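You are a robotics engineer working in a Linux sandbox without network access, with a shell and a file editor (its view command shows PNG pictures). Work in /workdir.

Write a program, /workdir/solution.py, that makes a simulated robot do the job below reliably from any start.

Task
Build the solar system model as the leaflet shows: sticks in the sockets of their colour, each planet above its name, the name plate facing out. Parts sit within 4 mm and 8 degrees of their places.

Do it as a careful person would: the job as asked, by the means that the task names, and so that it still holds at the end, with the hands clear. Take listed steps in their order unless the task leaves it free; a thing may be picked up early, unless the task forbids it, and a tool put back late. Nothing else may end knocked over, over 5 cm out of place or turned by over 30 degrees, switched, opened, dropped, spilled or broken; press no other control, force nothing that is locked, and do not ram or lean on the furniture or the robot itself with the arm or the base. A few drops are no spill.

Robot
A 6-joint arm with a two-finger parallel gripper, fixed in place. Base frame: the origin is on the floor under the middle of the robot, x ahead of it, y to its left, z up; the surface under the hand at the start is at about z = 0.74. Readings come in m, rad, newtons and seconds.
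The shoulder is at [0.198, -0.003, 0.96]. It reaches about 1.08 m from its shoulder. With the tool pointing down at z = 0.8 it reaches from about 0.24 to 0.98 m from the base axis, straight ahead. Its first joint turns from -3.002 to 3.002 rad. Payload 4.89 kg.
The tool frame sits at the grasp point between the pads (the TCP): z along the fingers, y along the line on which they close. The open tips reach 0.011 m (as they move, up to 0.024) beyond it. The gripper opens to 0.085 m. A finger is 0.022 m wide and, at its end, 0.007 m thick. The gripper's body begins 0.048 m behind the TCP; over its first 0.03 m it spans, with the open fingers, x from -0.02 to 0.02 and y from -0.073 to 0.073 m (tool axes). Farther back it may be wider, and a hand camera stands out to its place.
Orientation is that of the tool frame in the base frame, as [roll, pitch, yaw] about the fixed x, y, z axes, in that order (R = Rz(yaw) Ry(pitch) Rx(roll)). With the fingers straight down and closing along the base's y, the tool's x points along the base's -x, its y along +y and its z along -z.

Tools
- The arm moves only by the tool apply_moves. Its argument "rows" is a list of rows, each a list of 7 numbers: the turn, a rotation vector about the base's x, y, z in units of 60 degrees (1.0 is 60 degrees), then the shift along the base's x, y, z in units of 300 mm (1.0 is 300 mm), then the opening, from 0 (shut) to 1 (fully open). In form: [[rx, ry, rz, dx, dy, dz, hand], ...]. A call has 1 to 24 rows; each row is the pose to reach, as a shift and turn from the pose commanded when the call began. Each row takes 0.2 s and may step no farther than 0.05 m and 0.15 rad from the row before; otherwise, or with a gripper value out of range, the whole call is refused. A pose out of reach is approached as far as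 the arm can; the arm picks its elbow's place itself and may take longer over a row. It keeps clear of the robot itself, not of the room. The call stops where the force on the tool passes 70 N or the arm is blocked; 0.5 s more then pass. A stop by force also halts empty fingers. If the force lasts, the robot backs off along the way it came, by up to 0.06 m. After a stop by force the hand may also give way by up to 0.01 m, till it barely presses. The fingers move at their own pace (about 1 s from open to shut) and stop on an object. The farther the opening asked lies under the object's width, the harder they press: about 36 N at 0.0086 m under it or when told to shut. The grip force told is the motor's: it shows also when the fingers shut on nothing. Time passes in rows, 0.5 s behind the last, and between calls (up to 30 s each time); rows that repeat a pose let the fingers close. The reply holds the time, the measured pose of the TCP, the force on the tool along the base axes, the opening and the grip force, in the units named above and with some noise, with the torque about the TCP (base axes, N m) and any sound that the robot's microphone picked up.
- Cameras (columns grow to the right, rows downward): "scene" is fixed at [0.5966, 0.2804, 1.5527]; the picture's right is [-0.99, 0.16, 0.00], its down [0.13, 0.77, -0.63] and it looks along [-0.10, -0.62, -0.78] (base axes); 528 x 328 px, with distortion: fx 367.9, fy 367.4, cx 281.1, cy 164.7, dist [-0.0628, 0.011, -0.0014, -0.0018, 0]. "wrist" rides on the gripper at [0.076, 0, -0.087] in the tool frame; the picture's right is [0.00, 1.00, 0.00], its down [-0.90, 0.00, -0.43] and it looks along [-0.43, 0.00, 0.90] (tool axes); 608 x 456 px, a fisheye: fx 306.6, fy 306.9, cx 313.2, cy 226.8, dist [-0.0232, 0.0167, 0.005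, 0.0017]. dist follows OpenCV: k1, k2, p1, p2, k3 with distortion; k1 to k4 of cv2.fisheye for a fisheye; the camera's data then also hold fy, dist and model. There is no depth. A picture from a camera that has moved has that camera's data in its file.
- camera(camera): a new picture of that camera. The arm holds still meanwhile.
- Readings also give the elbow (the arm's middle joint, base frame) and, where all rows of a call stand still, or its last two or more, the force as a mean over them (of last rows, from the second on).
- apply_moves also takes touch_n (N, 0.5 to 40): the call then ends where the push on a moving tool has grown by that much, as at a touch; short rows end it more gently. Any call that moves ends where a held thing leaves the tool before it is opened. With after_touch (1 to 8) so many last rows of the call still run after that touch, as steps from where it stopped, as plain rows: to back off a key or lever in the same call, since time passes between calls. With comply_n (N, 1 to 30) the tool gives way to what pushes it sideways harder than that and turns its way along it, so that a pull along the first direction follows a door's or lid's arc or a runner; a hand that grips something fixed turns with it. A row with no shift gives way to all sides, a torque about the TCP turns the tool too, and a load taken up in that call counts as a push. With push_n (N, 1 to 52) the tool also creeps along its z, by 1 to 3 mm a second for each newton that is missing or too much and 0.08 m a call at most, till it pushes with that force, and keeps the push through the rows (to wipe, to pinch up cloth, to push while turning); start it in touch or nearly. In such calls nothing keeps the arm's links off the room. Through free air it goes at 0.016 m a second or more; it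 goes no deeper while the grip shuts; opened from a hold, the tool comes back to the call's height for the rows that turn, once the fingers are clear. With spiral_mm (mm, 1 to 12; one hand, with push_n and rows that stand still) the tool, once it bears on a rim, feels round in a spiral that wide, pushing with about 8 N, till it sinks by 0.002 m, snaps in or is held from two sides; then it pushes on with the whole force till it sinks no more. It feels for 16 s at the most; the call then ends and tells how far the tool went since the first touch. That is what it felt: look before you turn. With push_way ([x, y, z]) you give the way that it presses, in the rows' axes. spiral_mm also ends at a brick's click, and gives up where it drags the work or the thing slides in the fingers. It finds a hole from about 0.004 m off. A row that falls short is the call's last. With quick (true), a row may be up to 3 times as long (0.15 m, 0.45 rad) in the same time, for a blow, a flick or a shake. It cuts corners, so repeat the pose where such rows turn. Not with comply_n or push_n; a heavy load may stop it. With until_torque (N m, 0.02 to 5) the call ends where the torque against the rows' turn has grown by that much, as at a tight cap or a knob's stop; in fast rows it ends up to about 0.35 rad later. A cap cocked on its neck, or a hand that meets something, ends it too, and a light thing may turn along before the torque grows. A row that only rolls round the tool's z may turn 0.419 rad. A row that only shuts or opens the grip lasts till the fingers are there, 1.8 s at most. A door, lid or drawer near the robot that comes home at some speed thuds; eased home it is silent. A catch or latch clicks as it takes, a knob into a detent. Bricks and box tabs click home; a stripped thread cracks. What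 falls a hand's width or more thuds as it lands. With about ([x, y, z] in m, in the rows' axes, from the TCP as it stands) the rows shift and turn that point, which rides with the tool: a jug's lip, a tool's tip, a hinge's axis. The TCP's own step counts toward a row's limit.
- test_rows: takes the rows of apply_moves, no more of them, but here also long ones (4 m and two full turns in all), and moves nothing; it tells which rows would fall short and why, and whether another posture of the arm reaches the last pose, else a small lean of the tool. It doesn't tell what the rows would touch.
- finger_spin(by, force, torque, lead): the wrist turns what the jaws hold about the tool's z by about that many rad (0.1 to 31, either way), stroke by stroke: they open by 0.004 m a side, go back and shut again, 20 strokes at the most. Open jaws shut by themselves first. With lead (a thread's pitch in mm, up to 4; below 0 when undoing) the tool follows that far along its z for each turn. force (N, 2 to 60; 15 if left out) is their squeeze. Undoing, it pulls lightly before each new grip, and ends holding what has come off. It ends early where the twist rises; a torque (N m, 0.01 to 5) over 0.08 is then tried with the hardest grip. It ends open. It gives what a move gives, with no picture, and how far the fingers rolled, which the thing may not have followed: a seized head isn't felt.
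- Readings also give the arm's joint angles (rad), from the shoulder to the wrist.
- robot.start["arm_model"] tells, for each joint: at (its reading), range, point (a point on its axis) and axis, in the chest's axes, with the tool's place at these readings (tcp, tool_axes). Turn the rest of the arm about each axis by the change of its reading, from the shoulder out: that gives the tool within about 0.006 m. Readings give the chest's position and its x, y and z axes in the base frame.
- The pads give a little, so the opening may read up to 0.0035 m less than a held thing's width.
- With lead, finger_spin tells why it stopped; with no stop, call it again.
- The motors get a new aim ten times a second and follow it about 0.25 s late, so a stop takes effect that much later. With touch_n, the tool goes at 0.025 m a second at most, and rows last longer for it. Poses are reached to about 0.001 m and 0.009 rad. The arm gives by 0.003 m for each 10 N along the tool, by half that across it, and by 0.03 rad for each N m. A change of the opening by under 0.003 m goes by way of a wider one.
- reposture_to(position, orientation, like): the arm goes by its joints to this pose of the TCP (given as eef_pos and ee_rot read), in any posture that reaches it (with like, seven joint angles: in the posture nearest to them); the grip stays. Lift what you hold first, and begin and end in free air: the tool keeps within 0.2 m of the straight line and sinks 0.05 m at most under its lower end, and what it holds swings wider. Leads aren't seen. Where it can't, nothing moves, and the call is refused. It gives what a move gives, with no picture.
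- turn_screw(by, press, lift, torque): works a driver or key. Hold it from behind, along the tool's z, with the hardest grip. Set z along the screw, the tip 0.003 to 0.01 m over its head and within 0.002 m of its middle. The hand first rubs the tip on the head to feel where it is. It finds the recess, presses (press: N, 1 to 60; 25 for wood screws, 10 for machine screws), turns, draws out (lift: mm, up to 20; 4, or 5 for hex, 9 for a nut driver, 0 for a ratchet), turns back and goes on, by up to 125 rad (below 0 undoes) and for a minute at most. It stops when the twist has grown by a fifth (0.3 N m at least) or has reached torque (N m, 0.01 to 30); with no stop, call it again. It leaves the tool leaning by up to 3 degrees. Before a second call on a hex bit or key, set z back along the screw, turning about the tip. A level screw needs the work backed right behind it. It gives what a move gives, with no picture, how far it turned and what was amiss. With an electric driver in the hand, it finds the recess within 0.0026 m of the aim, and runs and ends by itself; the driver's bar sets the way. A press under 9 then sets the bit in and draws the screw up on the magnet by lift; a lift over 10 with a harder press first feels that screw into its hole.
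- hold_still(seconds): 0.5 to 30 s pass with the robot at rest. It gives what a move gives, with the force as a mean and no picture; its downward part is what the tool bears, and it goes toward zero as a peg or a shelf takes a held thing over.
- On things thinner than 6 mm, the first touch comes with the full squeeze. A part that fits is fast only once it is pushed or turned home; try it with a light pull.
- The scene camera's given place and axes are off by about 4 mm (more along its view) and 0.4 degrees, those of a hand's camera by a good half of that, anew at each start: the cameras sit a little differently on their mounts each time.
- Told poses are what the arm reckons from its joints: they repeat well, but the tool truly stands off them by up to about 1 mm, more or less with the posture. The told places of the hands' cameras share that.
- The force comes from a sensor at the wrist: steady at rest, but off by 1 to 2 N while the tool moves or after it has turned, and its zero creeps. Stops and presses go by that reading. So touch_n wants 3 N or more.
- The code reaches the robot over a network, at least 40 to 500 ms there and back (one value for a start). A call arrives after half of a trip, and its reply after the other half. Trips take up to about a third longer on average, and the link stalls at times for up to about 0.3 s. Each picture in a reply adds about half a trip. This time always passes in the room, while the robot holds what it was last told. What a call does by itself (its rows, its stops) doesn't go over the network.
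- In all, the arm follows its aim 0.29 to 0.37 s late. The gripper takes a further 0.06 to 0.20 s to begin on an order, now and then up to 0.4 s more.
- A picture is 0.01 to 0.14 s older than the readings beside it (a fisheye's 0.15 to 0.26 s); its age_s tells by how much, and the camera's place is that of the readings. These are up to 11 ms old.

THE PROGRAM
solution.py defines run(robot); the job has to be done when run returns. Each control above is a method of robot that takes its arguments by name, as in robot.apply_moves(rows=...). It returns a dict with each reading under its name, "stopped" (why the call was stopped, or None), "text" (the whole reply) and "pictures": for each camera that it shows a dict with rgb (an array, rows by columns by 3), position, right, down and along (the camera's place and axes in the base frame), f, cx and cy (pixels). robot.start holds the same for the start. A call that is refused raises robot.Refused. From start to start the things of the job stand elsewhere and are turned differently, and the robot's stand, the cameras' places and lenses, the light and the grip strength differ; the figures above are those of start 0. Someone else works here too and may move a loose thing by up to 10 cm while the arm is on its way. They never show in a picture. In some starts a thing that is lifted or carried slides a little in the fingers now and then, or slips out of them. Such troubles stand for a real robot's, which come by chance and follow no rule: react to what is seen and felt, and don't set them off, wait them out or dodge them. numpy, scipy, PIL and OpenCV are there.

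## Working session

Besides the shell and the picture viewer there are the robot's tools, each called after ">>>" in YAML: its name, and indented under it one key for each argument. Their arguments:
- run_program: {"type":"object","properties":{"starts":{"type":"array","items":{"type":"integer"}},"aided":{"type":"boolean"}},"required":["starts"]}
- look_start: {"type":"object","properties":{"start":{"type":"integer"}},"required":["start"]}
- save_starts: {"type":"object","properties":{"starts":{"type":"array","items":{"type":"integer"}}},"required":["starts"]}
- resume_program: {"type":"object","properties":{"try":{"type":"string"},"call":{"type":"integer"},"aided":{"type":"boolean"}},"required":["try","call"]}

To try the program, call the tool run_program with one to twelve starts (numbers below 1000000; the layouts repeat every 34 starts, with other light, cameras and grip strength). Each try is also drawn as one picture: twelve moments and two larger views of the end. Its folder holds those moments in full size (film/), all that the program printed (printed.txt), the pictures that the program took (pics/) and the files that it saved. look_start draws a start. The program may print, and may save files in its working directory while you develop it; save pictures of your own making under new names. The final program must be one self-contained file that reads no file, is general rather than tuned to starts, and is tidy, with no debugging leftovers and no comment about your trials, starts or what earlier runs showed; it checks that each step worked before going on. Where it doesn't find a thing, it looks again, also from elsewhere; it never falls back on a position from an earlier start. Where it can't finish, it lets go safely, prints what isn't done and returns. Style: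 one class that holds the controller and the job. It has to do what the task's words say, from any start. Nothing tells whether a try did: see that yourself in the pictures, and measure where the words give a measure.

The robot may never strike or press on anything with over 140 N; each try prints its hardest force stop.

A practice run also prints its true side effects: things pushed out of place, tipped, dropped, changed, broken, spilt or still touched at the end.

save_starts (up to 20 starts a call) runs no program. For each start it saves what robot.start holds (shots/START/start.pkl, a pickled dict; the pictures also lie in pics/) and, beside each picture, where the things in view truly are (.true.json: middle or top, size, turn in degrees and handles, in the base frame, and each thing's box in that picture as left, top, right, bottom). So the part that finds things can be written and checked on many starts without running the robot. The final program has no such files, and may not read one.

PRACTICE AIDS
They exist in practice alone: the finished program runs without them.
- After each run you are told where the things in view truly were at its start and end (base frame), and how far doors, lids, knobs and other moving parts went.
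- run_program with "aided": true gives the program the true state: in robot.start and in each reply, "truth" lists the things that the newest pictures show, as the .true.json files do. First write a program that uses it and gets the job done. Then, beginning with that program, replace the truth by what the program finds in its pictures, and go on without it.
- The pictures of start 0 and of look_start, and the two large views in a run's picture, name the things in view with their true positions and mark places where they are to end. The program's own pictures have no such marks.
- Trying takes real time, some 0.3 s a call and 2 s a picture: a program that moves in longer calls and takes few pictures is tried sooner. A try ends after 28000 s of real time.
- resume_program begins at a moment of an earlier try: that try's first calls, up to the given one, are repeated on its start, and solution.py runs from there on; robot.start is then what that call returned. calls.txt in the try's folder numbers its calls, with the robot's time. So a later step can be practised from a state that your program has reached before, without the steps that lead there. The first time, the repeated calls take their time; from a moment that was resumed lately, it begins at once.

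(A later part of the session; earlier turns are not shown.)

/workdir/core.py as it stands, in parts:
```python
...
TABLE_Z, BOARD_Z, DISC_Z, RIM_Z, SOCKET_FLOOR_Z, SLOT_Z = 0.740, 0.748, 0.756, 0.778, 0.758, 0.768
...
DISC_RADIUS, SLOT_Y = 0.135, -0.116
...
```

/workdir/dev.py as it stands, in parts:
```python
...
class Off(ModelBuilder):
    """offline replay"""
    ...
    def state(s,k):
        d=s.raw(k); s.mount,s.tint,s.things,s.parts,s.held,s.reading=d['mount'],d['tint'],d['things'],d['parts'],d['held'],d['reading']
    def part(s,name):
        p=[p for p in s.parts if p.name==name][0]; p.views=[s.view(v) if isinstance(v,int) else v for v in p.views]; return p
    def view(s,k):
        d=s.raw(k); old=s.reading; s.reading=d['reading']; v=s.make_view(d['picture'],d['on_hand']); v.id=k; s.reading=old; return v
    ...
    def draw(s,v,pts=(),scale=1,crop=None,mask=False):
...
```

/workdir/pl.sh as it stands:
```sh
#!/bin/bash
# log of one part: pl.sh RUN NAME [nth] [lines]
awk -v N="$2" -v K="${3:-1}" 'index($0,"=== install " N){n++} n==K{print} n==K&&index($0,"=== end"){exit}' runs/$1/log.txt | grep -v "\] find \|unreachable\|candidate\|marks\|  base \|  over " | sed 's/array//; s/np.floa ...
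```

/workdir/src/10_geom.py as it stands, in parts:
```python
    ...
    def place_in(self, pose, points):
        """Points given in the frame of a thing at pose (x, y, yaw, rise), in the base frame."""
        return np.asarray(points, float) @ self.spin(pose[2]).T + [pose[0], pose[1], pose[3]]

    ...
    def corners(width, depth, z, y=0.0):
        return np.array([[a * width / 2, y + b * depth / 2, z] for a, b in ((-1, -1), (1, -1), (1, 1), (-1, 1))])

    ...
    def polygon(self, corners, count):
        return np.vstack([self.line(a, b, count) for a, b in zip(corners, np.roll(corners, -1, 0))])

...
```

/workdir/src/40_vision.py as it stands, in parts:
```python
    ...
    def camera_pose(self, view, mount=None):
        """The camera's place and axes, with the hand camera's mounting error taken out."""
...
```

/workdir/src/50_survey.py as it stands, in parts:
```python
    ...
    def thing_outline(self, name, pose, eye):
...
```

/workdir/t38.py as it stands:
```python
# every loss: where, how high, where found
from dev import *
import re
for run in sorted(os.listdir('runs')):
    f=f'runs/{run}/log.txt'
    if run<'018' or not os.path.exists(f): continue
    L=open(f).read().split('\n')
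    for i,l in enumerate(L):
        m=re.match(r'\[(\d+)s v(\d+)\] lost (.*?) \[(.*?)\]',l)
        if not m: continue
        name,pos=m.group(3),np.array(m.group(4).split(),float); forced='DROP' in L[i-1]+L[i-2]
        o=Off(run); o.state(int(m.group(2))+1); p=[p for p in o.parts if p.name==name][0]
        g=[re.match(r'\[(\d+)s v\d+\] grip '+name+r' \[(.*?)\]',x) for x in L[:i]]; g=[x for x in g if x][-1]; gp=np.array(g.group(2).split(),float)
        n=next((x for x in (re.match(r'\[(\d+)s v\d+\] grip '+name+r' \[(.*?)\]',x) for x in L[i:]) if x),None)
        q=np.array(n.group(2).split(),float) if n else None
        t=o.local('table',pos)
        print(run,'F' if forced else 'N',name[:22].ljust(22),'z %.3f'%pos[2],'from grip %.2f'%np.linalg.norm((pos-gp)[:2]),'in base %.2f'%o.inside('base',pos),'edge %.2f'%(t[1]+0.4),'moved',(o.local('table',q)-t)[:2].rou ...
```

```bash
cd /workdir && grep -n "lost" runs/026_start188/log.txt; awk '/=== install green/{n++} n>=1' runs/026_start188/log.txt | grep -v "\] find \|candidate" | sed 's/  */ /g' | cut -c1-200 | head -50; cat runs/026_start188/printed.txt | tail -5; python3 t38.py | tail -40
```

```text
103:[235s v29] lost green stick of Jupiter [ 0.5629 -0.2364  0.9234]
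[188s v25] === install green stick of Saturn
[193s v25] grip green stick of Saturn [ 0.6704 -0.1603 0.8289] (array([0., 0., 0.]), np.float64(1.5707963267948966)) room 0.0117 gap 0.0200 direct True [ 0. 0. -1.]
[193s v26] hover [ 0.6713 -0.1603 0.7925] [ 0.0009 -0. -0. ] [-0.003 -0.0005 1. ] 0.8864 0.6189
[197s v26] at grip [ 0.0005 -0.0003 0.0012] [0.1, -0.6, 0.7]
[199s v26] shut 0.0080 [-0.1, -0.5, 0.3]
[205s v26] seat green stick of Saturn [ 0.5403 -0.42 0.8399] (array([-0.0005, 0. , 0. ]), np.float64(1.5707963267948966)) room 0.0379
[205s v27] held [-0.0002 0.0001 -0.0006] [ 0.0012 -0.0025 0. ] 0.9084 0.4406 | 1.3490 1.3459
[205s v27] base [ 0.0006 0.0001 -0.0019 -0. ] 0.9100
[210s v27] over [-0.0001 -0.0004 0.0031] [-0.0021 -0.0027 0. ]
[213s v27] touch [ 0.0002 -0.0005 0.0008] [0.3, 0.0, 0.1]
[218s v28] check green stick of Saturn [-0.0004 0. 0. ] [-0.0023 0.0007 1. ] 0.9048 0.6046
[218s v28] === end green stick of Saturn True real 354
[218s v28] === install green stick of Jupiter
[224s v28] grip green stick of Jupiter [ 0.8129 -0.0881 0.8289] (array([0., 0., 0.]), np.float64(1.5707963267948966)) room 0.0117 gap 0.0200 direct True [ 0. 0. -1.]
[224s v29] hover [ 0.8138 -0.0882 0.7925] [ 0.0009 -0.0001 -0. ] [-0.0007 -0.0005 1. ] 0.9091 0.5126
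[228s v29] at grip [-0.0005 0.0001 0.0002] [0.3, 0.3, 0.2]
[230s v29] shut 0.0080 [0.7, 0.1, 2.2]
[235s v29] reply ['stopped in row 16: the held thing left the tool; the commanded pose is now the measured one']
[235s v29] lost green stick of Jupiter [ 0.5629 -0.2364 0.9234]
[237s v29] reply ['heard: thud, thud']
[477s v69] === end green stick of Jupiter False real 819
[477s v69] === install blue stick of Neptune
[504s v69] grip blue stick of Neptune [ 0.7386 -0.0872 0.8489] (array([0., 0., 0.]), np.float64(-1.3089969389957476)) room 0.0400 gap 0.0200 direct True [ 0. 0. -1.]
[504s v70] hover [ 0.7396 -0.0861 0.8025] [ 0.0009 0.0011 -0. ] [0.0022 0.0014 1. ] 0.9091 0.2116
[508s v70] at grip [ 0.0002 0. -0.0001] [-0.2, 0.4, -0.1]
[509s v70] shut 0.0080 [0.0, 0.4, -0.2]
[516s v70] seat blue stick of Neptune [ 0.4734 -0.2819 0.8587] (array([0.0007, 0.0002, 0. ]), np.float64(-1.3089969389957479)) room 0.0400
[516s v71] held [-0.0003 0.0006 -0.0001] [-0.001 -0.0032 0. ] 0.6905 0.2777 | 0.9682 0.9938
[516s v71] base [-0.0005 -0. 0.0021 -0. ] 0.9048
[521s v71] over [-0.0001 -0. 0.0031] [-0.0031 0.004 -0.001 ]
[522s v71] touch [0.0005 0.0001 0.0179] [-0.2, 0.1, 0.3]
[524s v71] push [0.0004 0.0001 0.0002] [-0.8, 0.1, 3.1]
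[529s v72] check blue stick of Neptune [ 0.0005 0.0001 -0. ] [-0.001 0. 1. ] 0.7273 0.5308
[529s v72] === end blue stick of Neptune True real 887
[529s v72] === install blue stick of Uranus
[533s v72] grip blue stick of Uranus [ 0.7447 -0.1613 0.8489] (array([0., 0., 0.]), np.float64(-1.0471975511965976)) room 0.0193 gap 0.0200 direct True [ 0. 0. -1.]
[533s v73] hover [ 0.7455 -0.1603 0.8025] [ 0.0008 0.001 -0. ] [0.0015 0.0017 1. ] 0.8889 0.1571
[538s v73] at grip [ 0. -0.0001 -0.0003] [-0.1, -0.2, 0.4]
[539s v73] shut 0.0080 [-0.4, 0.0, 0.6]
[544s v73] seat blue stick of Uranus [ 0.6806 -0.2897 0.8586] (array([0.0006, 0.0003, 0. ]), np.float64(-1.0471975511965979)) room 0.0400
[544s v74] held [ 0.0003 0.0002 -0.0009] [ 0.0005 0.0084 -0. ] 0.6725 0.2015 | 0.8740 0.7916
[544s v74] base [-0. 0.0001 -0.0002 -0. ] 0.9288
[548s v74] over [-0.0001 -0. 0.0025] [-0.0021 -0.0048 0. ]
[552s v74] touch [0.0002 0.0003 0.001 ] [-0.2, -0.1, 0.0]
[557s v75] check blue stick of Uranus [ 0. 0.0006 -0. ] [-0.0001 0.0059 1. ] 0.7045 0.5600
[557s v75] === end blue stick of Uranus True real 924
[557s v75] === install Mars
[561s v76] marks 0.3654 [ 0.3662 -0.7132 -0.5977] 0.0000 [0.0258 0. 0.9997] 0.0000 [0. 0. 1.]
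[561s v76] refit Mars 1 [ 0.3205 -0.3203 0.7507] [0. 0. 1.] False 0.9792 0.6429
[563s v77] marks 0.3686 [ 0.2964 -0.8408 0.453 ] 0.0000 [0.0258 0. 0.9997] 0.0000 [0. 0. 1.]
Not done: green stick of Jupiter, Jupiter
021_start12 F Venus                  z 0.888 from grip 0.38 in base 0.03 edge 0.24 moved [0.06 0.01]
021_start12 F Jupiter                z 0.926 from grip 0.07 in base -0.01 edge 0.30 moved [ 0.03 -0.  ]
021_start12 F Uranus                 z 0.934 from grip 0.09 in base -0.03 edge 0.21 moved [0.08 0.07]
021_start12 F ring                   z 0.929 from grip 0.33 in base 0.07 edge 0.16 moved [ 0.13 -0.04]
021_start12 F white stick of Sun     z 0.997 from grip 0.19 in base 0.04 edge 0.24 moved [-0.08 -0.  ]
021_start12 F Sun                    z 0.971 from grip 0.32 in base 0.13 edge 0.22 moved [0.32 0.24]
021_start12 F name plate             z 0.875 from grip 0.28 in base 0.02 edge 0.11 moved GONE
021_start50 F Mercury                z 0.820 from grip 0.14 in base -0.36 edge 0.11 moved [-0.12  0.  ]
021_start50 F Venus                  z 0.892 from grip 0.15 in base 0.05 edge 0.26 moved [0.07 0.05]
021_start50 F Jupiter                z 0.926 from grip 0.28 in base -0.01 edge 0.30 moved [ 0.08 -0.01]
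021_start50 F Uranus                 z 0.939 from grip 0.07 in base -0.04 edge 0.16 moved [ 0.11 -0.04]
021_start50 F ring                   z 0.931 from grip 0.37 in base 0.07 edge 0.18 moved [ 0.07 -0.03]
021_start50 F white stick of Sun     z 0.997 from grip 0.27 in base 0.13 edge 0.23 moved [-0.08  0.01]
021_start50 F Sun                    z 0.973 from grip 0.30 in base 0.11 edge 0.24 moved [0.14 0.03]
021_start50 F name plate             z 0.876 from grip 0.26 in base 0.02 edge 0.12 moved [-0.17 -0.03]
022_start44 F name plate             z 0.836 from grip 0.29 in base 0.02 edge 0.10 moved [-0.12  0.02]
022_start44 F name plate             z 0.837 from grip 0.33 in base -0.31 edge 0.13 moved [0.07 0.  ]
022_start44 F name plate             z 0.785 from grip 0.05 in base -0.33 edge 0.13 moved [0.05 0.02]
022_start58 N yellow stick of Earth  z 0.960 from grip 0.20 in base -0.03 edge 0.19 moved [-0.   -0.04]
022_start58 N yellow stick of Venus  z 0.901 from grip 0.37 in base 0.07 edge 0.17 moved [0.05 0.01]
022_start58 N Earth                  z 0.792 from grip 0.00 in base -0.35 edge 0.20 moved [-0.   -0.02]
022_start58 F name plate             z 0.856 from grip 0.30 in base 0.02 edge 0.03 moved [-0.13 -0.03]
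022_start58 F name plate             z 0.808 from grip 0.32 in base -0.32 edge 0.08 moved [ 0.04 -0.  ]
022_start58 F name plate             z 0.814 from grip 0.01 in base -0.28 edge 0.09 moved [-0.   -0.01]
023_start107 N Jupiter                z 0.928 from grip 0.13 in base -0.28 edge 0.14 moved [ 0.08 -0.02]
023_start107 N Jupiter                z 0.928 from grip 0.07 in base -0.30 edge 0.13 moved GONE
023_start107 N Neptune                z 0.935 from grip 0.03 in base -0.30 edge 0.18 moved [ 0.04 -0.05]
023_start110 N Jupiter                z 0.928 from grip 0.02 in base -0.14 edge 0.19 moved [ 0.02 -0.01]
023_start110 N Neptune                z 0.940 from grip 0.15 in base 0.01 edge 0.18 moved [-0.07 -0.11]
023_start110 N name plate             z 0.819 from grip 0.00 in base -0.15 edge 0.15 moved [0. 0.]
023_start117 N blue stick of Uranus   z 0.963 from grip 0.34 in base 0.03 edge 0.20 moved [0.02 0.04]
023_start117 N white stick of Sun     z 0.998 from grip 0.22 in base 0.09 edge 0.24 moved [-0.13  0.  ]
023_start117 N name plate             z 0.819 from grip 0.00 in base -0.17 edge 0.11 moved [0. 0.]
023_start117 N name plate             z 0.819 from grip 0.00 in base -0.17 edge 0.12 moved [-0. -0.]
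023_start117 N name plate             z 0.876 from grip 0.20 in base -0.00 edge 0.12 moved [-0.09 -0.  ]
024_start117 N name plate             z 0.820 from grip 0.00 in base -0.17 edge 0.12 moved [ 0. -0.]
024_start122 N blue stick of Neptune  z 0.950 from grip 0.30 in base 0.02 edge 0.28 moved [-0.09  0.04]
024_start122 N Sun                    z 0.864 from grip 0.14 in base -0.05 edge 0.25 moved [-0.03  0.01]
024_start122 N Sun                    z 0.888 from grip 0.00 in base -0.21 edge 0.42 moved [-0.02 -0.01]
026_start188 N green stick of Jupiter z 0.923 from grip 0.29 in base 0.04 edge 0.16 moved GONE
```

```bash
cd /workdir && ./sm.sh 026_start174 026_start176 026_start179 026_start184; ./pl.sh 026_start179 "name plate" 1 50; ./pl.sh 026_start179 "Saturn" 1 50
```

```text
026_start174 972 s
  Mars@306 146s ok grips3 down2 touch1 chk1 
  Saturn@592 73s ok grips2 down1 touch1 chk1 
026_start176 1026 s
  Jupiter@569 176s ok grips4 down3 touch1 chk1 
026_start179 970 s
  Venus@433 101s ok grips3 down2 touch1 chk1 
  Saturn@534 117s ok grips2 down1 touch1 chk1 look look
  name plate@870 83s ok grips1 down0 touch6 chk1 
026_start184 891 s

[870s v118] === install name plate
[895s v123] shape name plate 5 [0.7462 0.0079 0.7644] [ 0.0001 -0.0003 1. ] 0.84 0.56 | [0.7462 0.0079 0.7644] [ 0.0005 -0.0003 1. ] 0.86 0.56 | [0.7462 0.0078 0.7644] [ 0.002
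[895s v123] ink [0.1246 0.2082 0.1 0.0754]
[900s v123] grip name plate [0.7462 0.0079 0.7948] (([0., 0., 0.]), (-2.401611103953413)) room 0.0110 gap 0.0170 direct True [ 0. -0.002 -1. ]
[900s v124] hover [0.7467 0.0083 0.7644] [ 0.0005 0.0004 -0. ] [-0.0023 0.0025 1. ] 1.0000 0.8283
[900s v124] joint [ 0.0001 0.0001 -0.0002] 0.8661 1.0000 0.8382
[904s v124] at grip [ 0.0002 -0.0006 -0.0005] [-0.2, -0.3, 0.1]
[905s v124] shut 0.0047 [0.0, -0.6, 0.3]
[911s v124] seat name plate [ 0.5328 -0.1666 0.8046] (([-0.0012, 0.0011, 0. ]), (-2.2991655233099015)) room 0.0041
[911s v125] held [-0.0003 -0.0005 0.0004] [ 0.0006 -0.0009 -0.0017] 0.7838 0.6559 | 1.4397 1.4659
[915s v125] touch [ 0.0008 -0. 0.0096] [-0.1, 0.0, 0.5]
[917s v125] push [ 0.0009 -0.0004 0.0094] [-1.0, 0.8, 10.1]
[920s v125] touch [0.0012 0.0016 0.0094] [-0.4, -0.3, 0.8]
[923s v125] push [0.0014 0.0005 0.008 ] [-4.0, -0.5, 7.9]
[926s v125] touch [-0.0014 -0.0017 0.009 ] [-0.1, 0.0, 0.1]
[928s v125] push [-0.0008 -0.0015 0.0073] [0.9, 4.5, 7.9]
[930s v125] push [-0.0006 -0.0014 0.007 ] [0.8, 4.2, 7.8]
[933s v125] touch [ 0.0019 -0.0015 0.0092] [0.0, -0.5, -0.1]
[935s v125] push [ 0.0019 -0.0019 0.0088] [-1.6, 0.9, 8.2]
[939s v125] touch [-0.002 0.0012 0.009 ] [0.0, 0.2, 0.4]
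[941s v125] push [-0.0019 0.0012 0.0087] [-1.4, -1.1, 7.8]
[944s v125] touch [0.0026 0.003 0.0087] [-0.4, -0.1, 0.1]
[946s v125] push [0.0021 0.0024 0.006 ] [-1.5, -1.9, 6.5]
[948s v125] push [0.0019 0.0025 0.0045] [-1.2, -2.1, 5.7]
[953s v126] check name plate [ 0.0023 0.0026 -0.0002] [-0.0116 -0.0031 0.9999] 1.0000 0.7287
[953s v126] === end name plate True real 1359
[534s v69] === install Saturn
[539s v70] refit Saturn 1 [ 0.2433 -0.5158 0.758 ] [0. 0. 1.] True 0.8750 0.7220
[542s v71] refit Saturn 2 [ 0.2435 -0.5158 0.7573] [ 0. -0. 1.] True 0.6538 0.6247
[548s v71] grip Saturn [ 0.2466 -0.5124 0.7656] (([-0.2578, 0.2354, 0. ]), (0.8308228171052099)) room 0.0102 gap 0.0574 direct True [ 0.342 -0. -0.9397]
[548s v72] hover [ 0.2434 -0.5155 0.7573] [-0.0001 0.0003 -0. ] [ 0. -0. 1.] 0.8958 0.7318
[548s v72] joint [ 0. 0.0003 -0.0004] 0.7750 0.8958 0.7293
[552s v72] at grip [-0. 0.0004 0.0002] [-0.2, 0.0, 0.3]
[554s v72] shut 0.0443 [-0.1, 0.6, 0.3]
[563s v72] seat Saturn [ 0.6557 -0.1466 0.862 ] (([-0.2469, 0.2468, 0. ]), (0.7853848785046967)) room 0.0177
[563s v73] held [ 0.0002 0.0002 -0.0008] [-0. -0. -0.] 0.7143 0.5401 | 1.2544 1.3045
[563s v73] support [0. 0. 0.] [ 0.0007 -0.0018 1. ] 0.0000 0.0000
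[586s v78] seat Saturn [ 0.6546 -0.1538 0.8612] (([0.3023, 0.1746, 0. ]), (-1.0472110576516023)) room 0.0177
[586s v79] held [-0.0002 -0.0005 -0.0002] [-0. -0. -0.] 0.7941 0.3151 | 1.1092 1.0982
[586s v79] support [0. 0. 0.] [ 0.0007 -0.0018 1. ] 0.0000 0.0000
[609s v84] set down Saturn False [ 0.184 -0.5547 0.7702] (([0.3023, 0.1746, 0. ]), (-1.047203855547449)) 0.0358 [-0.0001 -0. 1. ]
[613s v84] down [-0.0003 -0.0002 -0.0046] [0.1, 0.3, 0.8] True
[619s v85] refit Saturn 1 [ 0.1812 -0.5518 0.758 ] [-0. -0. 1.] True 0.8163 0.5329
[621s v86] refit Saturn 2 [ 0.1813 -0.5519 0.7567] [0. 0. 1.] True 0.8000 0.5056
[626s v86] grip Saturn [ 0.1813 -0.5519 0.7631] (([0., 0., 0.]), (-1.0489266185290147)) room 0.0400 gap 0.0574 direct True [ 0. 0. -1.]
[626s v87] hover [ 0.1815 -0.5521 0.7567] [ 0.0002 -0.0001 -0. ] [0. 0. 1.] 0.6667 0.4628
[626s v87] joint [ 0.0001 -0.0001 -0.0002] 0.7391 0.6275 0.4807
[630s v87] at grip [-0.0001 -0.0002 0.0003] [-0.1, 0.3, 0.6]
[632s v87] shut 0.0443 [-0.3, 0.4, 0.4]
[641s v87] seat Saturn [ 0.6525 -0.15 0.8604] (([0., 0., 0.]), (-1.047197551179874)) room 0.0178
[641s v88] held [ 0.0002 -0.0004 -0.0004] [ 0. -0. -0.] 0.8000 0.3685 | 1.1685 1.1981
[641s v88] support [-0.0006 -0. -0. ] [-0.0037 -0.0009 1. ] 0.7206 0.5975
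[647s v88] touch [-0.0001 -0.0002 -0.0008] [0.0, -0.3, 1.5]
[651s v89] check Saturn [-0.0004 0.0003 0.0001] [-0. 0. 1.] 0.8627 0.4667
[651s v89] === end Saturn True real 976
```

```bash
cd /workdir && awk '/=== install name plate/{n++} n>=1' runs/026_start179/log.txt | sed 's/array//; s/np.float64//; s/  */ /g' | cut -c1-170 | grep -v "shape\|ink" | head -70; cat > t41.py <<'E'
from dev import *
import cv2
o=Off('026_start179',125)
ims=[]
for k in (125,126):
    o.state(k); v=o.view(k)
    pts=[o.thing_outline('base',o.things['base'],v.eye)]
    ims.append(o.draw(v,pts,scale=1.5))
cv2.imwrite('v/a.png',np.hstack(ims))
E
python3 t41.py
```

```text
[870s v118] === install name plate
[900s v123] grip name plate [0.7462 0.0079 0.7948] (([0., 0., 0.]), (-2.401611103953413)) room 0.0110 gap 0.0170 direct True [ 0. -0.002 -1. ]
[900s v124] hover [0.7467 0.0083 0.7644] [ 0.0005 0.0004 -0. ] [-0.0023 0.0025 1. ] 1.0000 0.8283
[900s v124] joint [ 0.0001 0.0001 -0.0002] 0.8661 1.0000 0.8382
[904s v124] at grip [ 0.0002 -0.0006 -0.0005] [-0.2, -0.3, 0.1]
[905s v124] shut 0.0047 [0.0, -0.6, 0.3]
[911s v124] seat name plate [ 0.5328 -0.1666 0.8046] (([-0.0012, 0.0011, 0. ]), (-2.2991655233099015)) room 0.0041
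[911s v125] held [-0.0003 -0.0005 0.0004] [ 0.0006 -0.0009 -0.0017] 0.7838 0.6559 | 1.4397 1.4659
[911s v125] base [ 0.0002 0.0001 -0.0005 0. ] 0.8439
[914s v125] over [ 0.0009 -0.0007 0.0026] [-0.0012 -0.0069 -0.0022]
[915s v125] touch [ 0.0008 -0. 0.0096] [-0.1, 0.0, 0.5]
[917s v125] push [ 0.0009 -0.0004 0.0094] [-1.0, 0.8, 10.1]
[919s v125] over [0.0013 0.0018 0.0004] [-0.0053 0.0034 0.0068]
[920s v125] touch [0.0012 0.0016 0.0094] [-0.4, -0.3, 0.8]
[923s v125] push [0.0014 0.0005 0.008 ] [-4.0, -0.5, 7.9]
[925s v125] over [-0.002 -0.002 0.0002] [0.0054 0.0049 0.0048]
[926s v125] touch [-0.0014 -0.0017 0.009 ] [-0.1, 0.0, 0.1]
[928s v125] push [-0.0008 -0.0015 0.0073] [0.9, 4.5, 7.9]
[930s v125] push [-0.0006 -0.0014 0.007 ] [0.8, 4.2, 7.8]
[932s v125] over [ 0.0019 -0.0013 -0.0003] [ 0.0043 -0.0008 -0.0012]
[933s v125] touch [ 0.0019 -0.0015 0.0092] [0.0, -0.5, -0.1]
[935s v125] push [ 0.0019 -0.0019 0.0088] [-1.6, 0.9, 8.2]
[938s v125] over [-0.0019 0.0017 0.0008] [-0.0038 0.0051 -0.0012]
[939s v125] touch [-0.002 0.0012 0.009 ] [0.0, 0.2, 0.4]
[941s v125] push [-0.0019 0.0012 0.0087] [-1.4, -1.1, 7.8]
[943s v125] over [0.0024 0.0031 0.0008] [-0.0001 0.0017 0.0008]
[944s v125] touch [0.0026 0.003 0.0087] [-0.4, -0.1, 0.1]
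[946s v125] push [0.0021 0.0024 0.006 ] [-1.5, -1.9, 6.5]
[948s v125] push [0.0019 0.0025 0.0045] [-1.2, -2.1, 5.7]
[953s v126] check name plate [ 0.0023 0.0026 -0.0002] [-0.0116 -0.0031 0.9999] 1.0000 0.7287
[953s v126] === end name plate True real 1359
[970s v130] find base [ 0.6196 -0.2437 3.9828 -0.0003] 1.0571 0.7105
[970s v130] check name plate [0.002 0.0029 0.0001] [-0.0006 0.0227 0.9997] 0.6526 0.4964
[970s v130] check Sun [-0.0004 -0.0003 0.0001] [0. 0. 1.] 0.9271 0.5339
[970s v130] check ring [-0.0005 0.0003 -0.0007] [0.0043 0.0023 1. ] 0.9032 0.7460
[970s v130] check Uranus [-0.0004 0.0002 -0.0003] [0. 0. 1.] 0.9863 0.7161
[970s v130] check Neptune [ 0.0004 0.0002 -0.0005] [0. 0. 1.] 0.9271 0.7694
[970s v130] check Jupiter [ 0.0022 -0.0005 -0.0003] [0. 0. 1.] 0.6635 0.6122
[970s v130] check Saturn [-0.0002 0.0005 -0.0003] [-0. -0. 1.] 0.5689 0.5015
[970s v130] check Venus [-0.0005 0. -0.0006] [0. 0. 1.] 0.9583 0.7177
[970s v130] check Earth [ 0.0004 0.0001 -0.0004] [0. 0. 1.] 0.8322 0.4154
[970s v130] check Mercury [-0.0004 -0.0003 -0.0006] [0. 0. 1.] 0.8882 0.5714
[970s v130] check Mars [-0.0001 -0.0003 -0.0005] [0. 0. 1.] 0.9167 0.7753Traceback (most recent call last):
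  File "/workdir/t41.py", line 7, in <module>
    pts=[o.thing_outline('base',o.things['base'],v.eye)]
                                                 ^^^^^
AttributeError: 'types.SimpleNamespace' object has no attribute 'eye'
```

View /workdir/v/a.png

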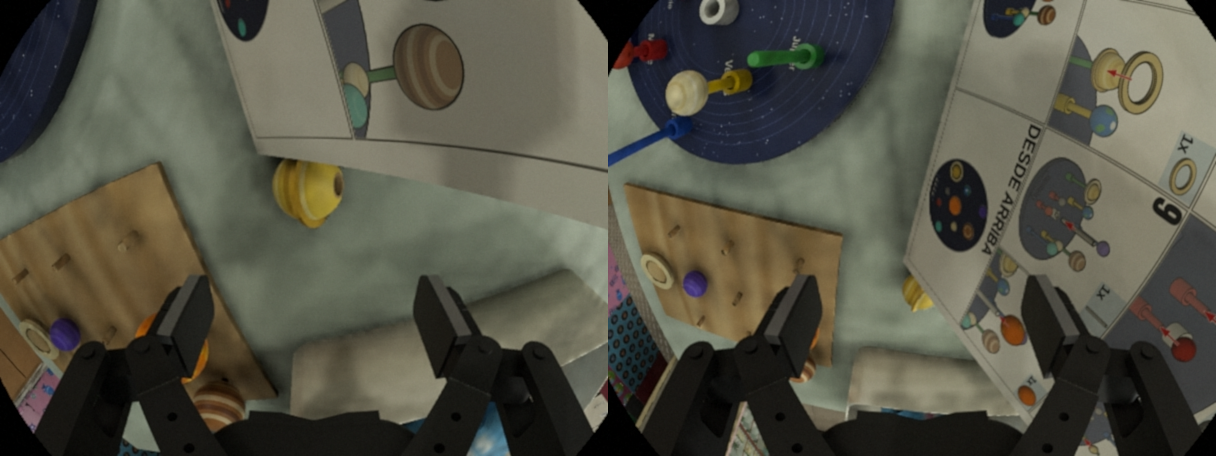

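```bash
cd /workdir && cat src/40_vision.py | sed -n 1,225p
```

```text
    # ------------------------------------------------------------------ pictures

    def look(self, camera="wrist"):
        return self.make_view(self.robot.camera(camera=camera)["pictures"][camera], camera == "wrist")

    def make_view(self, picture, on_hand):
        rgb = picture["rgb"].astype(np.float32)
        logs = np.log(cv2.GaussianBlur(rgb, (0, 0), 1.0) + 6)
        view = Bag(lens=picture, on_hand=on_hand, tool=(self.position, self.axes), maps={},
                   sharp=cv2.GaussianBlur(rgb, (0, 0), 0.6), chroma=logs[..., [0, 2]] - logs[..., [1]],
                   light=logs.mean(2), free=np.zeros(rgb.shape[:2], np.float32))
        view.free[3:-3, 3:-3] = 1
        view.grain = np.median(np.linalg.norm(np.diff(view.sharp[60:260:2, 150:450], axis=1), axis=2))
        if on_hand:
            self.mask_hand(view, self.reading["finger_gap"])
        return view

    def mask_hand(self, view, gap):
        """Marks the fingers, the palm and the dark corners as telling nothing."""
        y, z = gap / 2, self.finger_reach(gap)
        pad = [(0.011, y, z), (0.011, y + 0.008, z), (0.011, y + 0.015, z - 0.013),
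               (0.011, y + 0.015, z - 0.04), (0.011, y, z - 0.04)]
        links = [(0.0195, y + 0.001, z - 0.04), (0.0195, y + 0.032, z - 0.042), (0.0195, 0.075, -0.06),
                 (0.0195, 0.075, -0.09), (0.0195, 0.007, -0.08)]
        palm = [(0.021, 0.0, -0.053), (0.021, 0.025, -0.053), (0.03, 0.04, -0.075),
                (0.03, 0.04, -0.1), (0.03, 0.0, -0.1)]
        for shape in (pad, links, palm):
            for side in (1, -1):
                spots = np.vstack([np.array(shape) * [face, side, 1] for face in (1, -1)])
                pixels = self.project(view, view.tool[0] + spots @ view.tool[1].T)
                cv2.fillConvexPoly(view.free, cv2.convexHull(pixels.round().astype(np.int32)), 0)
        rows, columns = np.indices(view.free.shape)
        view.free[np.hypot(columns - view.lens["cx"], rows - view.lens["cy"]) > 1.03 * view.lens["f"]] = 0

    def camera_pose(self, view, mount=None):
        """The camera's place and axes, with the hand camera's mounting error taken out."""
        lens = view.lens
        eye, frame = np.array(lens["position"], float), np.array([lens["right"], lens["down"], lens["along"]], float).T
        if not view.on_hand:
            return eye, frame
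        mount, tool = self.mount if mount is None else mount, view.tool[1]
        return eye + tool @ mount[:3], self.turn(tool @ mount[3:]) @ frame

    def project(self, view, points, mount=None):
        eye, frame = self.camera_pose(view, mount)
        x, y, z = np.moveaxis((points - eye) @ frame, -1, 0)
        lens, k = view.lens, view.lens["dist"]
        if lens["model"] == "fisheye":
            radius = np.hypot(x, y) + 1e-12
            angle = np.arctan2(radius, z)
            square = angle * angle
            scale = angle * (1 + square * (k[0] + square * (k[1] + square * (k[2] + square * k[3])))) / radius
            u, v = x * scale, y * scale
        else:
            x, y = x / np.maximum(z, 1e-3), y / np.maximum(z, 1e-3)
            square = np.minimum(x * x + y * y, 2.0)
            scale = 1 + square * (k[0] + square * (k[1] + square * k[4]))
            u = x * scale + 2 * k[2] * x * y + k[3] * (square + 2 * x * x)
            v = y * scale + 2 * k[3] * x * y + k[2] * (square + 2 * y * y)
        return np.stack([lens["f"] * u + lens["cx"], lens["fy"] * v + lens["cy"]], -1)

    @staticmethod
    def sample(image, pixels, method=cv2.INTER_LINEAR):
        """The image's values at pixels of shape (n, 2) or (n, m, 2); 0 outside it."""
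        grid = np.clip(pixels, -10, 5000).astype(np.float32)
        values = cv2.remap(image, grid if grid.ndim == 3 else grid[None], None, method)
        return values if grid.ndim == 3 else values[0]

    def likeness(self, view, colour):
        """How much each pixel looks like the colour, from 0 to 1. "foreign" is any colour but those of the surfaces."""
        if colour not in view.maps:
            chroma = view.chroma - self.tint

            def bell(name, along=0.25, across=0.13):
                wanted = np.array(COLOURS[name], np.float32)
                size = np.linalg.norm(wanted)
                u, v = wanted / size if size else (1.0, 0.0)
                paler, aside = size - chroma[..., 0] * u - chroma[..., 1] * v, chroma[..., 1] * u - chroma[..., 0] * v
                if size > VIVID:
                    paler = np.maximum(paler, -0.35 * paler)
                return np.exp(-0.5 * ((paler / (0.028 + along * size)) ** 2 + (aside / (0.028 + across * size)) ** 2))

            surfaces = [name for name in ("table", "wood", "navy") if name != colour]
            if colour == "foreign":
                like = np.prod([(1 - bell(name, 0.15, 0.06)) ** 2 for name in surfaces], axis=0)
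            else:
                like = np.maximum(bell(colour), bell(SECOND_SHADE.get(colour, colour)))
                like = like * np.prod([1 - bell(name, 0.06, 0.02) for name in surfaces], axis=0)
            view.maps[colour] = like.astype(np.float32)
        return view.maps[colour]

    def evidence(self, views, colour, points):
        """The likeness at points of shape (n, m, 3), over the views that show them; near views count most."""
        total, weights = 0.0, 1e-3
        for view in views:
            pixels = self.project(view, points)
            weight = self.sample(view.free, pixels) / ((points - self.camera_pose(view)[0]) ** 2).sum(-1)
            total, weights = total + weight * self.sample(self.likeness(view, colour), pixels), weights + weight
        return (total / weights).astype(np.float32)

    @staticmethod
    def plane(centre, count, step, z):
        offsets = np.arange(-count, count + 1) * step
        x, y = np.meshgrid(centre[0] + offsets, centre[1] + offsets, indexing="ij")
        return np.stack([x, y, np.full_like(x, z)], -1)

    def search(self, views, marks, centre, span, yaws, step, wanted=1, allowed=None):
        """Slides a pattern over the table. Marks are (colour, weight, points).

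        Gives the best few (pose, score). With allowed, a test of places, heights count from the ground."""
        count = int(span / step)
        border = int(max(np.hypot(*spots[:, :2].T).max() for _, _, spots in marks) / step) + 2
        dots = [((colour, round(z / 0.004) * 0.004), weight / len(spots), (x, y))
                for colour, weight, spots in marks for x, y, z in spots]
        layers = {}
        for colour, z in {dot[0] for dot in dots}:
            points = self.plane(centre, 2 * (count + border), step / 2, z)
            points[..., 2] += self.ground(points) if allowed else 0
            layers[colour, z] = cv2.GaussianBlur(self.evidence(views, colour, points), (0, 0), 1.0)[::2, ::2].copy()
        places, size = self.plane(centre, count, step, TABLE_Z), 2 * count + 1
        best, best_yaw = np.full((size, size), -9.0), np.zeros((size, size))
        for yaw in yaws:
            cells = np.round([dot[2] for dot in dots] @ self.spin(yaw)[:2, :2].T / step).astype(int) + border
            score = sum(weight * layers[layer][i:i + size, j:j + size]
                        for (layer, weight, _), (i, j) in zip(dots, cells))
            best_yaw[score > best] = yaw
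            best = np.maximum(best, score)
        if allowed:
            best[~allowed(places)] = -9
        found = []
        for _ in range(wanted):
            cell = np.unravel_index(best.argmax(), best.shape)
            found.append((np.array([*places[cell][:2], best_yaw[cell], 0.0]), best[cell]))
            best[np.linalg.norm(places - places[cell], axis=2) < 0.025] = -9
        return found

    @staticmethod
    def in_sight(eye, points, spheres):
        """Which of the points can be seen from the eye past the spheres."""
        rays, spots = points - eye, spheres[:, :3] - eye
        lengths = np.linalg.norm(rays, axis=1, keepdims=True)
        along = (rays / lengths) @ spots.T
        hit = ((spots ** 2).sum(1) - along ** 2 < spheres[:, 3] ** 2) & (along > 0) & (along < lengths)
        return ~hit.any(1)

    def trace(self, view, outline, spheres, mount=None):
        """An outline's pixels, their outward normals, and which of them the view shows past the spheres."""
        pixels = self.project(view, outline[:, :3], mount)
        tangent = self.unit(self.project(view, outline[:, :3] + 1e-4 * outline[:, 3:6], mount) - pixels)
        normal = np.column_stack([-tangent[:, 1], tangent[:, 0]])
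        shown = outline[:, 6] * (np.minimum(*(self.sample(view.free, pixels + k * normal) for k in (-2.5, 2.5))) > 0.9)
        if spheres is not None:
            shown *= self.in_sight(self.camera_pose(view)[0], outline[:, :3], spheres)
        return pixels, normal, shown

    def edge_counts(self, view, outline, colour, shifts, spheres):
        """For each of the shifts, the number of an outline's points that it lays on an edge of the colour."""
        _, normal, shown = self.trace(view, outline, spheres)
        pixels, normal = self.project(view, outline[:, None, :3] + shifts), normal[:, None]
        change = self.sample(view.sharp, pixels + normal) - self.sample(view.sharp, pixels - normal)
        slope, like = np.linalg.norm(change, axis=2), self.likeness(view, colour)
        contrast = self.sample(like, pixels - 3 * normal) - self.sample(like, pixels + 3 * normal)
        return shown @ (slope / (slope + 6 * view.grain) + 0.3 * contrast)

    def find_edges(self, view, outline, colour, reach, mount, spheres):
        """For each point of an outline, the best edge within so many pixels along its normal.

        Rows of (pixel, normal, visible, found, how much more the inside has the colour than the outside)."""
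        pixels, normal, shown = self.trace(view, outline, spheres, mount)
        steps = np.arange(-np.ceil(reach) - 1, np.ceil(reach) + 1.1, 0.5)
        strip = pixels[:, None] + steps[:, None] * normal[:, None]
        profile = self.sample(view.sharp, strip, cv2.INTER_CUBIC)
        slope = np.linalg.norm(profile[:, 2:] - profile[:, :-2], axis=-1)
        steps, strip = steps[1:-1], strip[:, 1:-1]
        merit = np.sqrt(slope) * np.exp(-0.3 * (steps / reach) ** 2)
        contrast = np.zeros_like(merit)
        if colour:
            like, shift = self.likeness(view, colour), 2.2 * normal[:, None]
            contrast = self.sample(like, strip - shift) - self.sample(like, strip + shift)
            merit *= 0.15 + np.clip(contrast, 0, 1)
        peak = (slope[:, 1:-1] >= slope[:, :-2]) & (slope[:, 1:-1] >= slope[:, 2:])
        rows, best = np.arange(len(pixels)), 1 + np.argmax(merit[:, 1:-1] * peak, 1)
        before, at, after = (slope[rows, best + k] for k in (-1, 0, 1))
        offset = steps[best] + 0.25 * np.clip((before - after) / np.minimum(before - 2 * at + after, -1e-6), -1, 1)
        found = shown * peak.any(1) * np.clip(at / view.grain - 1.2, 0, 1)
        return np.column_stack([pixels + offset[:, None] * normal, normal, shown, found, contrast[:, len(steps) // 2]])

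    def fit(self, views, shape, guess, spread, reach, spheres=None, with_mount=False, start=0.0):
        """Fits shape(values, eye) -> [(outline, colour)] to the edges in the views, past the spheres.

        The guess may be off by about reach. With with_mount, the last six values are the camera's mounting
        error. Gives the values, the number of visible points, the share of them on edges and their colour contrast."""
        guess, spread = np.array(guess, float), np.array(spread, float)
        values = guess + start

        def outlines(x):
            mount = x[-6:] if with_mount else None
            return [(view, shape(x, self.camera_pose(view, mount)[0]), mount) for view in views]

        def misses(x):
            pixels = np.vstack([self.project(view, np.vstack([outline[:, :3] for outline, _ in pieces]), mount)
                                for view, pieces, mount in outlines(x)])
            return ((pixels - edges[:, :2]) * edges[:, 2:4]).sum(1)

        for share in (1, 0.7, 0.45, 0.25, 0.1, 0):
            edges, scales = [], []
            for view, pieces, mount in outlines(values):
                distance = np.linalg.norm(pieces[0][0][:, :3].mean(0) - self.camera_pose(view)[0])
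                pixels = 2 + share * min(reach * view.lens["f"] / distance, 30)
                for outline, colour in pieces:
                    edges.append(self.find_edges(view, outline, colour, pixels, mount, spheres))
                    scales.append(np.full(len(outline), 0.2 * pixels))
            edges, scales = np.vstack(edges), np.concatenate(scales)
            miss = misses(values)
            slopes = [(misses(values + nudge) - miss) * 100 for nudge in np.diag(spread) / 100]
            swelling = np.full(len(miss), 0.3)
            slopes, change = np.column_stack([*slopes, swelling]), np.zeros(len(values) + 1)
            for _ in range(8):
                weights = edges[:, 5] / (1 + ((miss + slopes @ change) / scales) ** 2)
                change = -np.linalg.solve(slopes.T @ (slopes * weights[:, None]) + np.eye(len(change)),
                                          slopes.T @ (weights * miss) + np.append((values - guess) / spread, 0))
            values = values + change[:-1] * spread
        hits, visible = edges[:, 5] * (np.abs(miss + slopes @ change) < 0.8), max(edges[:, 4].sum(), 12)
        contrast = edges[:, 4] @ edges[:, 6] / visible
        return Bag(values=values, visible=visible, share=hits.sum() / visible, contrast=contrast)
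```

```bash
cd /workdir && cat > t41.py <<'E'
from dev import *
import cv2
o=Off('026_start179',125)
ims=[]
for k in (125,126):
    o.state(k); v=o.view(k); eye=o.camera_pose(v)[0]
    pts=[a for a,_ in o.thing_outline('base',o.things['base'],eye)]
    b=o.things['base']
    pts.append(o.place_in(b,np.vstack([o.polygon(o.corners(0.070,0.005,SLOT_Z,SLOT_Y),6)[:,:3]])))
    ims.append(o.draw(v,pts,scale=3,crop=(o.place_in(b,[0,SLOT_Y+0.01,SLOT_Z]),700)))
cv2.imwrite('v/a.png',np.hstack(ims))
E
python3 t41.py; grep -n "SLOT" src/*.py
```

```text
src/00_head.py:18:TABLE_Z, BOARD_Z, DISC_Z, RIM_Z, SOCKET_FLOOR_Z, SLOT_Z = 0.740, 0.748, 0.756, 0.778, 0.758, 0.768
src/00_head.py:46:DISC_RADIUS, SLOT_Y = 0.135, -0.116
src/20_world.py:41:                       self.loop(self.corners(0.074, 0.009, SLOT_Z - 0.004, SLOT_Y), 0.004)]
src/70_hand.py:315:            return self.place_in(base, [0, SLOT_Y, SOCKET_FLOOR_Z + part.half]), SLOT_Z - SOCKET_FLOOR_Z
```

View /workdir/v/a.png

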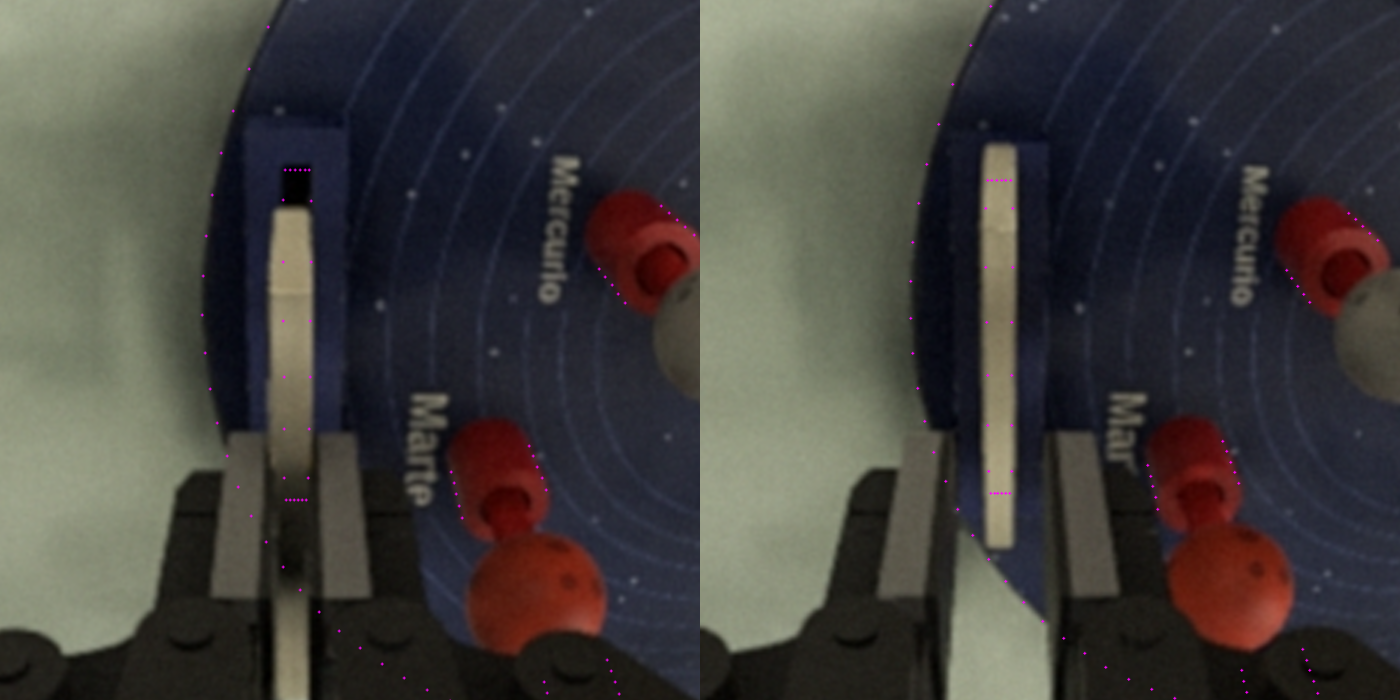

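```bash
cd /workdir && cat > t41.py <<'E'
from dev import *
import cv2
o=Off('026_start179',125)
ims=[]
for k in (127,128,129,130):
    o.state(k); v=o.view(k); eye=o.camera_pose(v)[0]
    b=o.things['base']
    p=o.part('name plate')
    pts=[o.place_in(b,np.vstack([o.polygon(o.corners(0.070,0.005,z,SLOT_Y),6)[:,:3] for z in (SLOT_Z,SOCKET_FLOOR_Z+0.034)]))]
    ims.append(o.draw(v,pts,scale=4,crop=(o.place_in(b,[0,SLOT_Y,SLOT_Z+0.01]),600)))
cv2.imwrite('v/a.png',np.vstack([np.hstack(ims[:2]),np.hstack(ims[2:])]))
E
python3 t41.py; cat runs/026_start179/printed.txt | tail -30 | cut -c1-300; grep -A12 -i '"name": "name plate\|"name": "plate' shots/0/pics/000_scene.true.json | head -40
```

```text
The model is complete.
```

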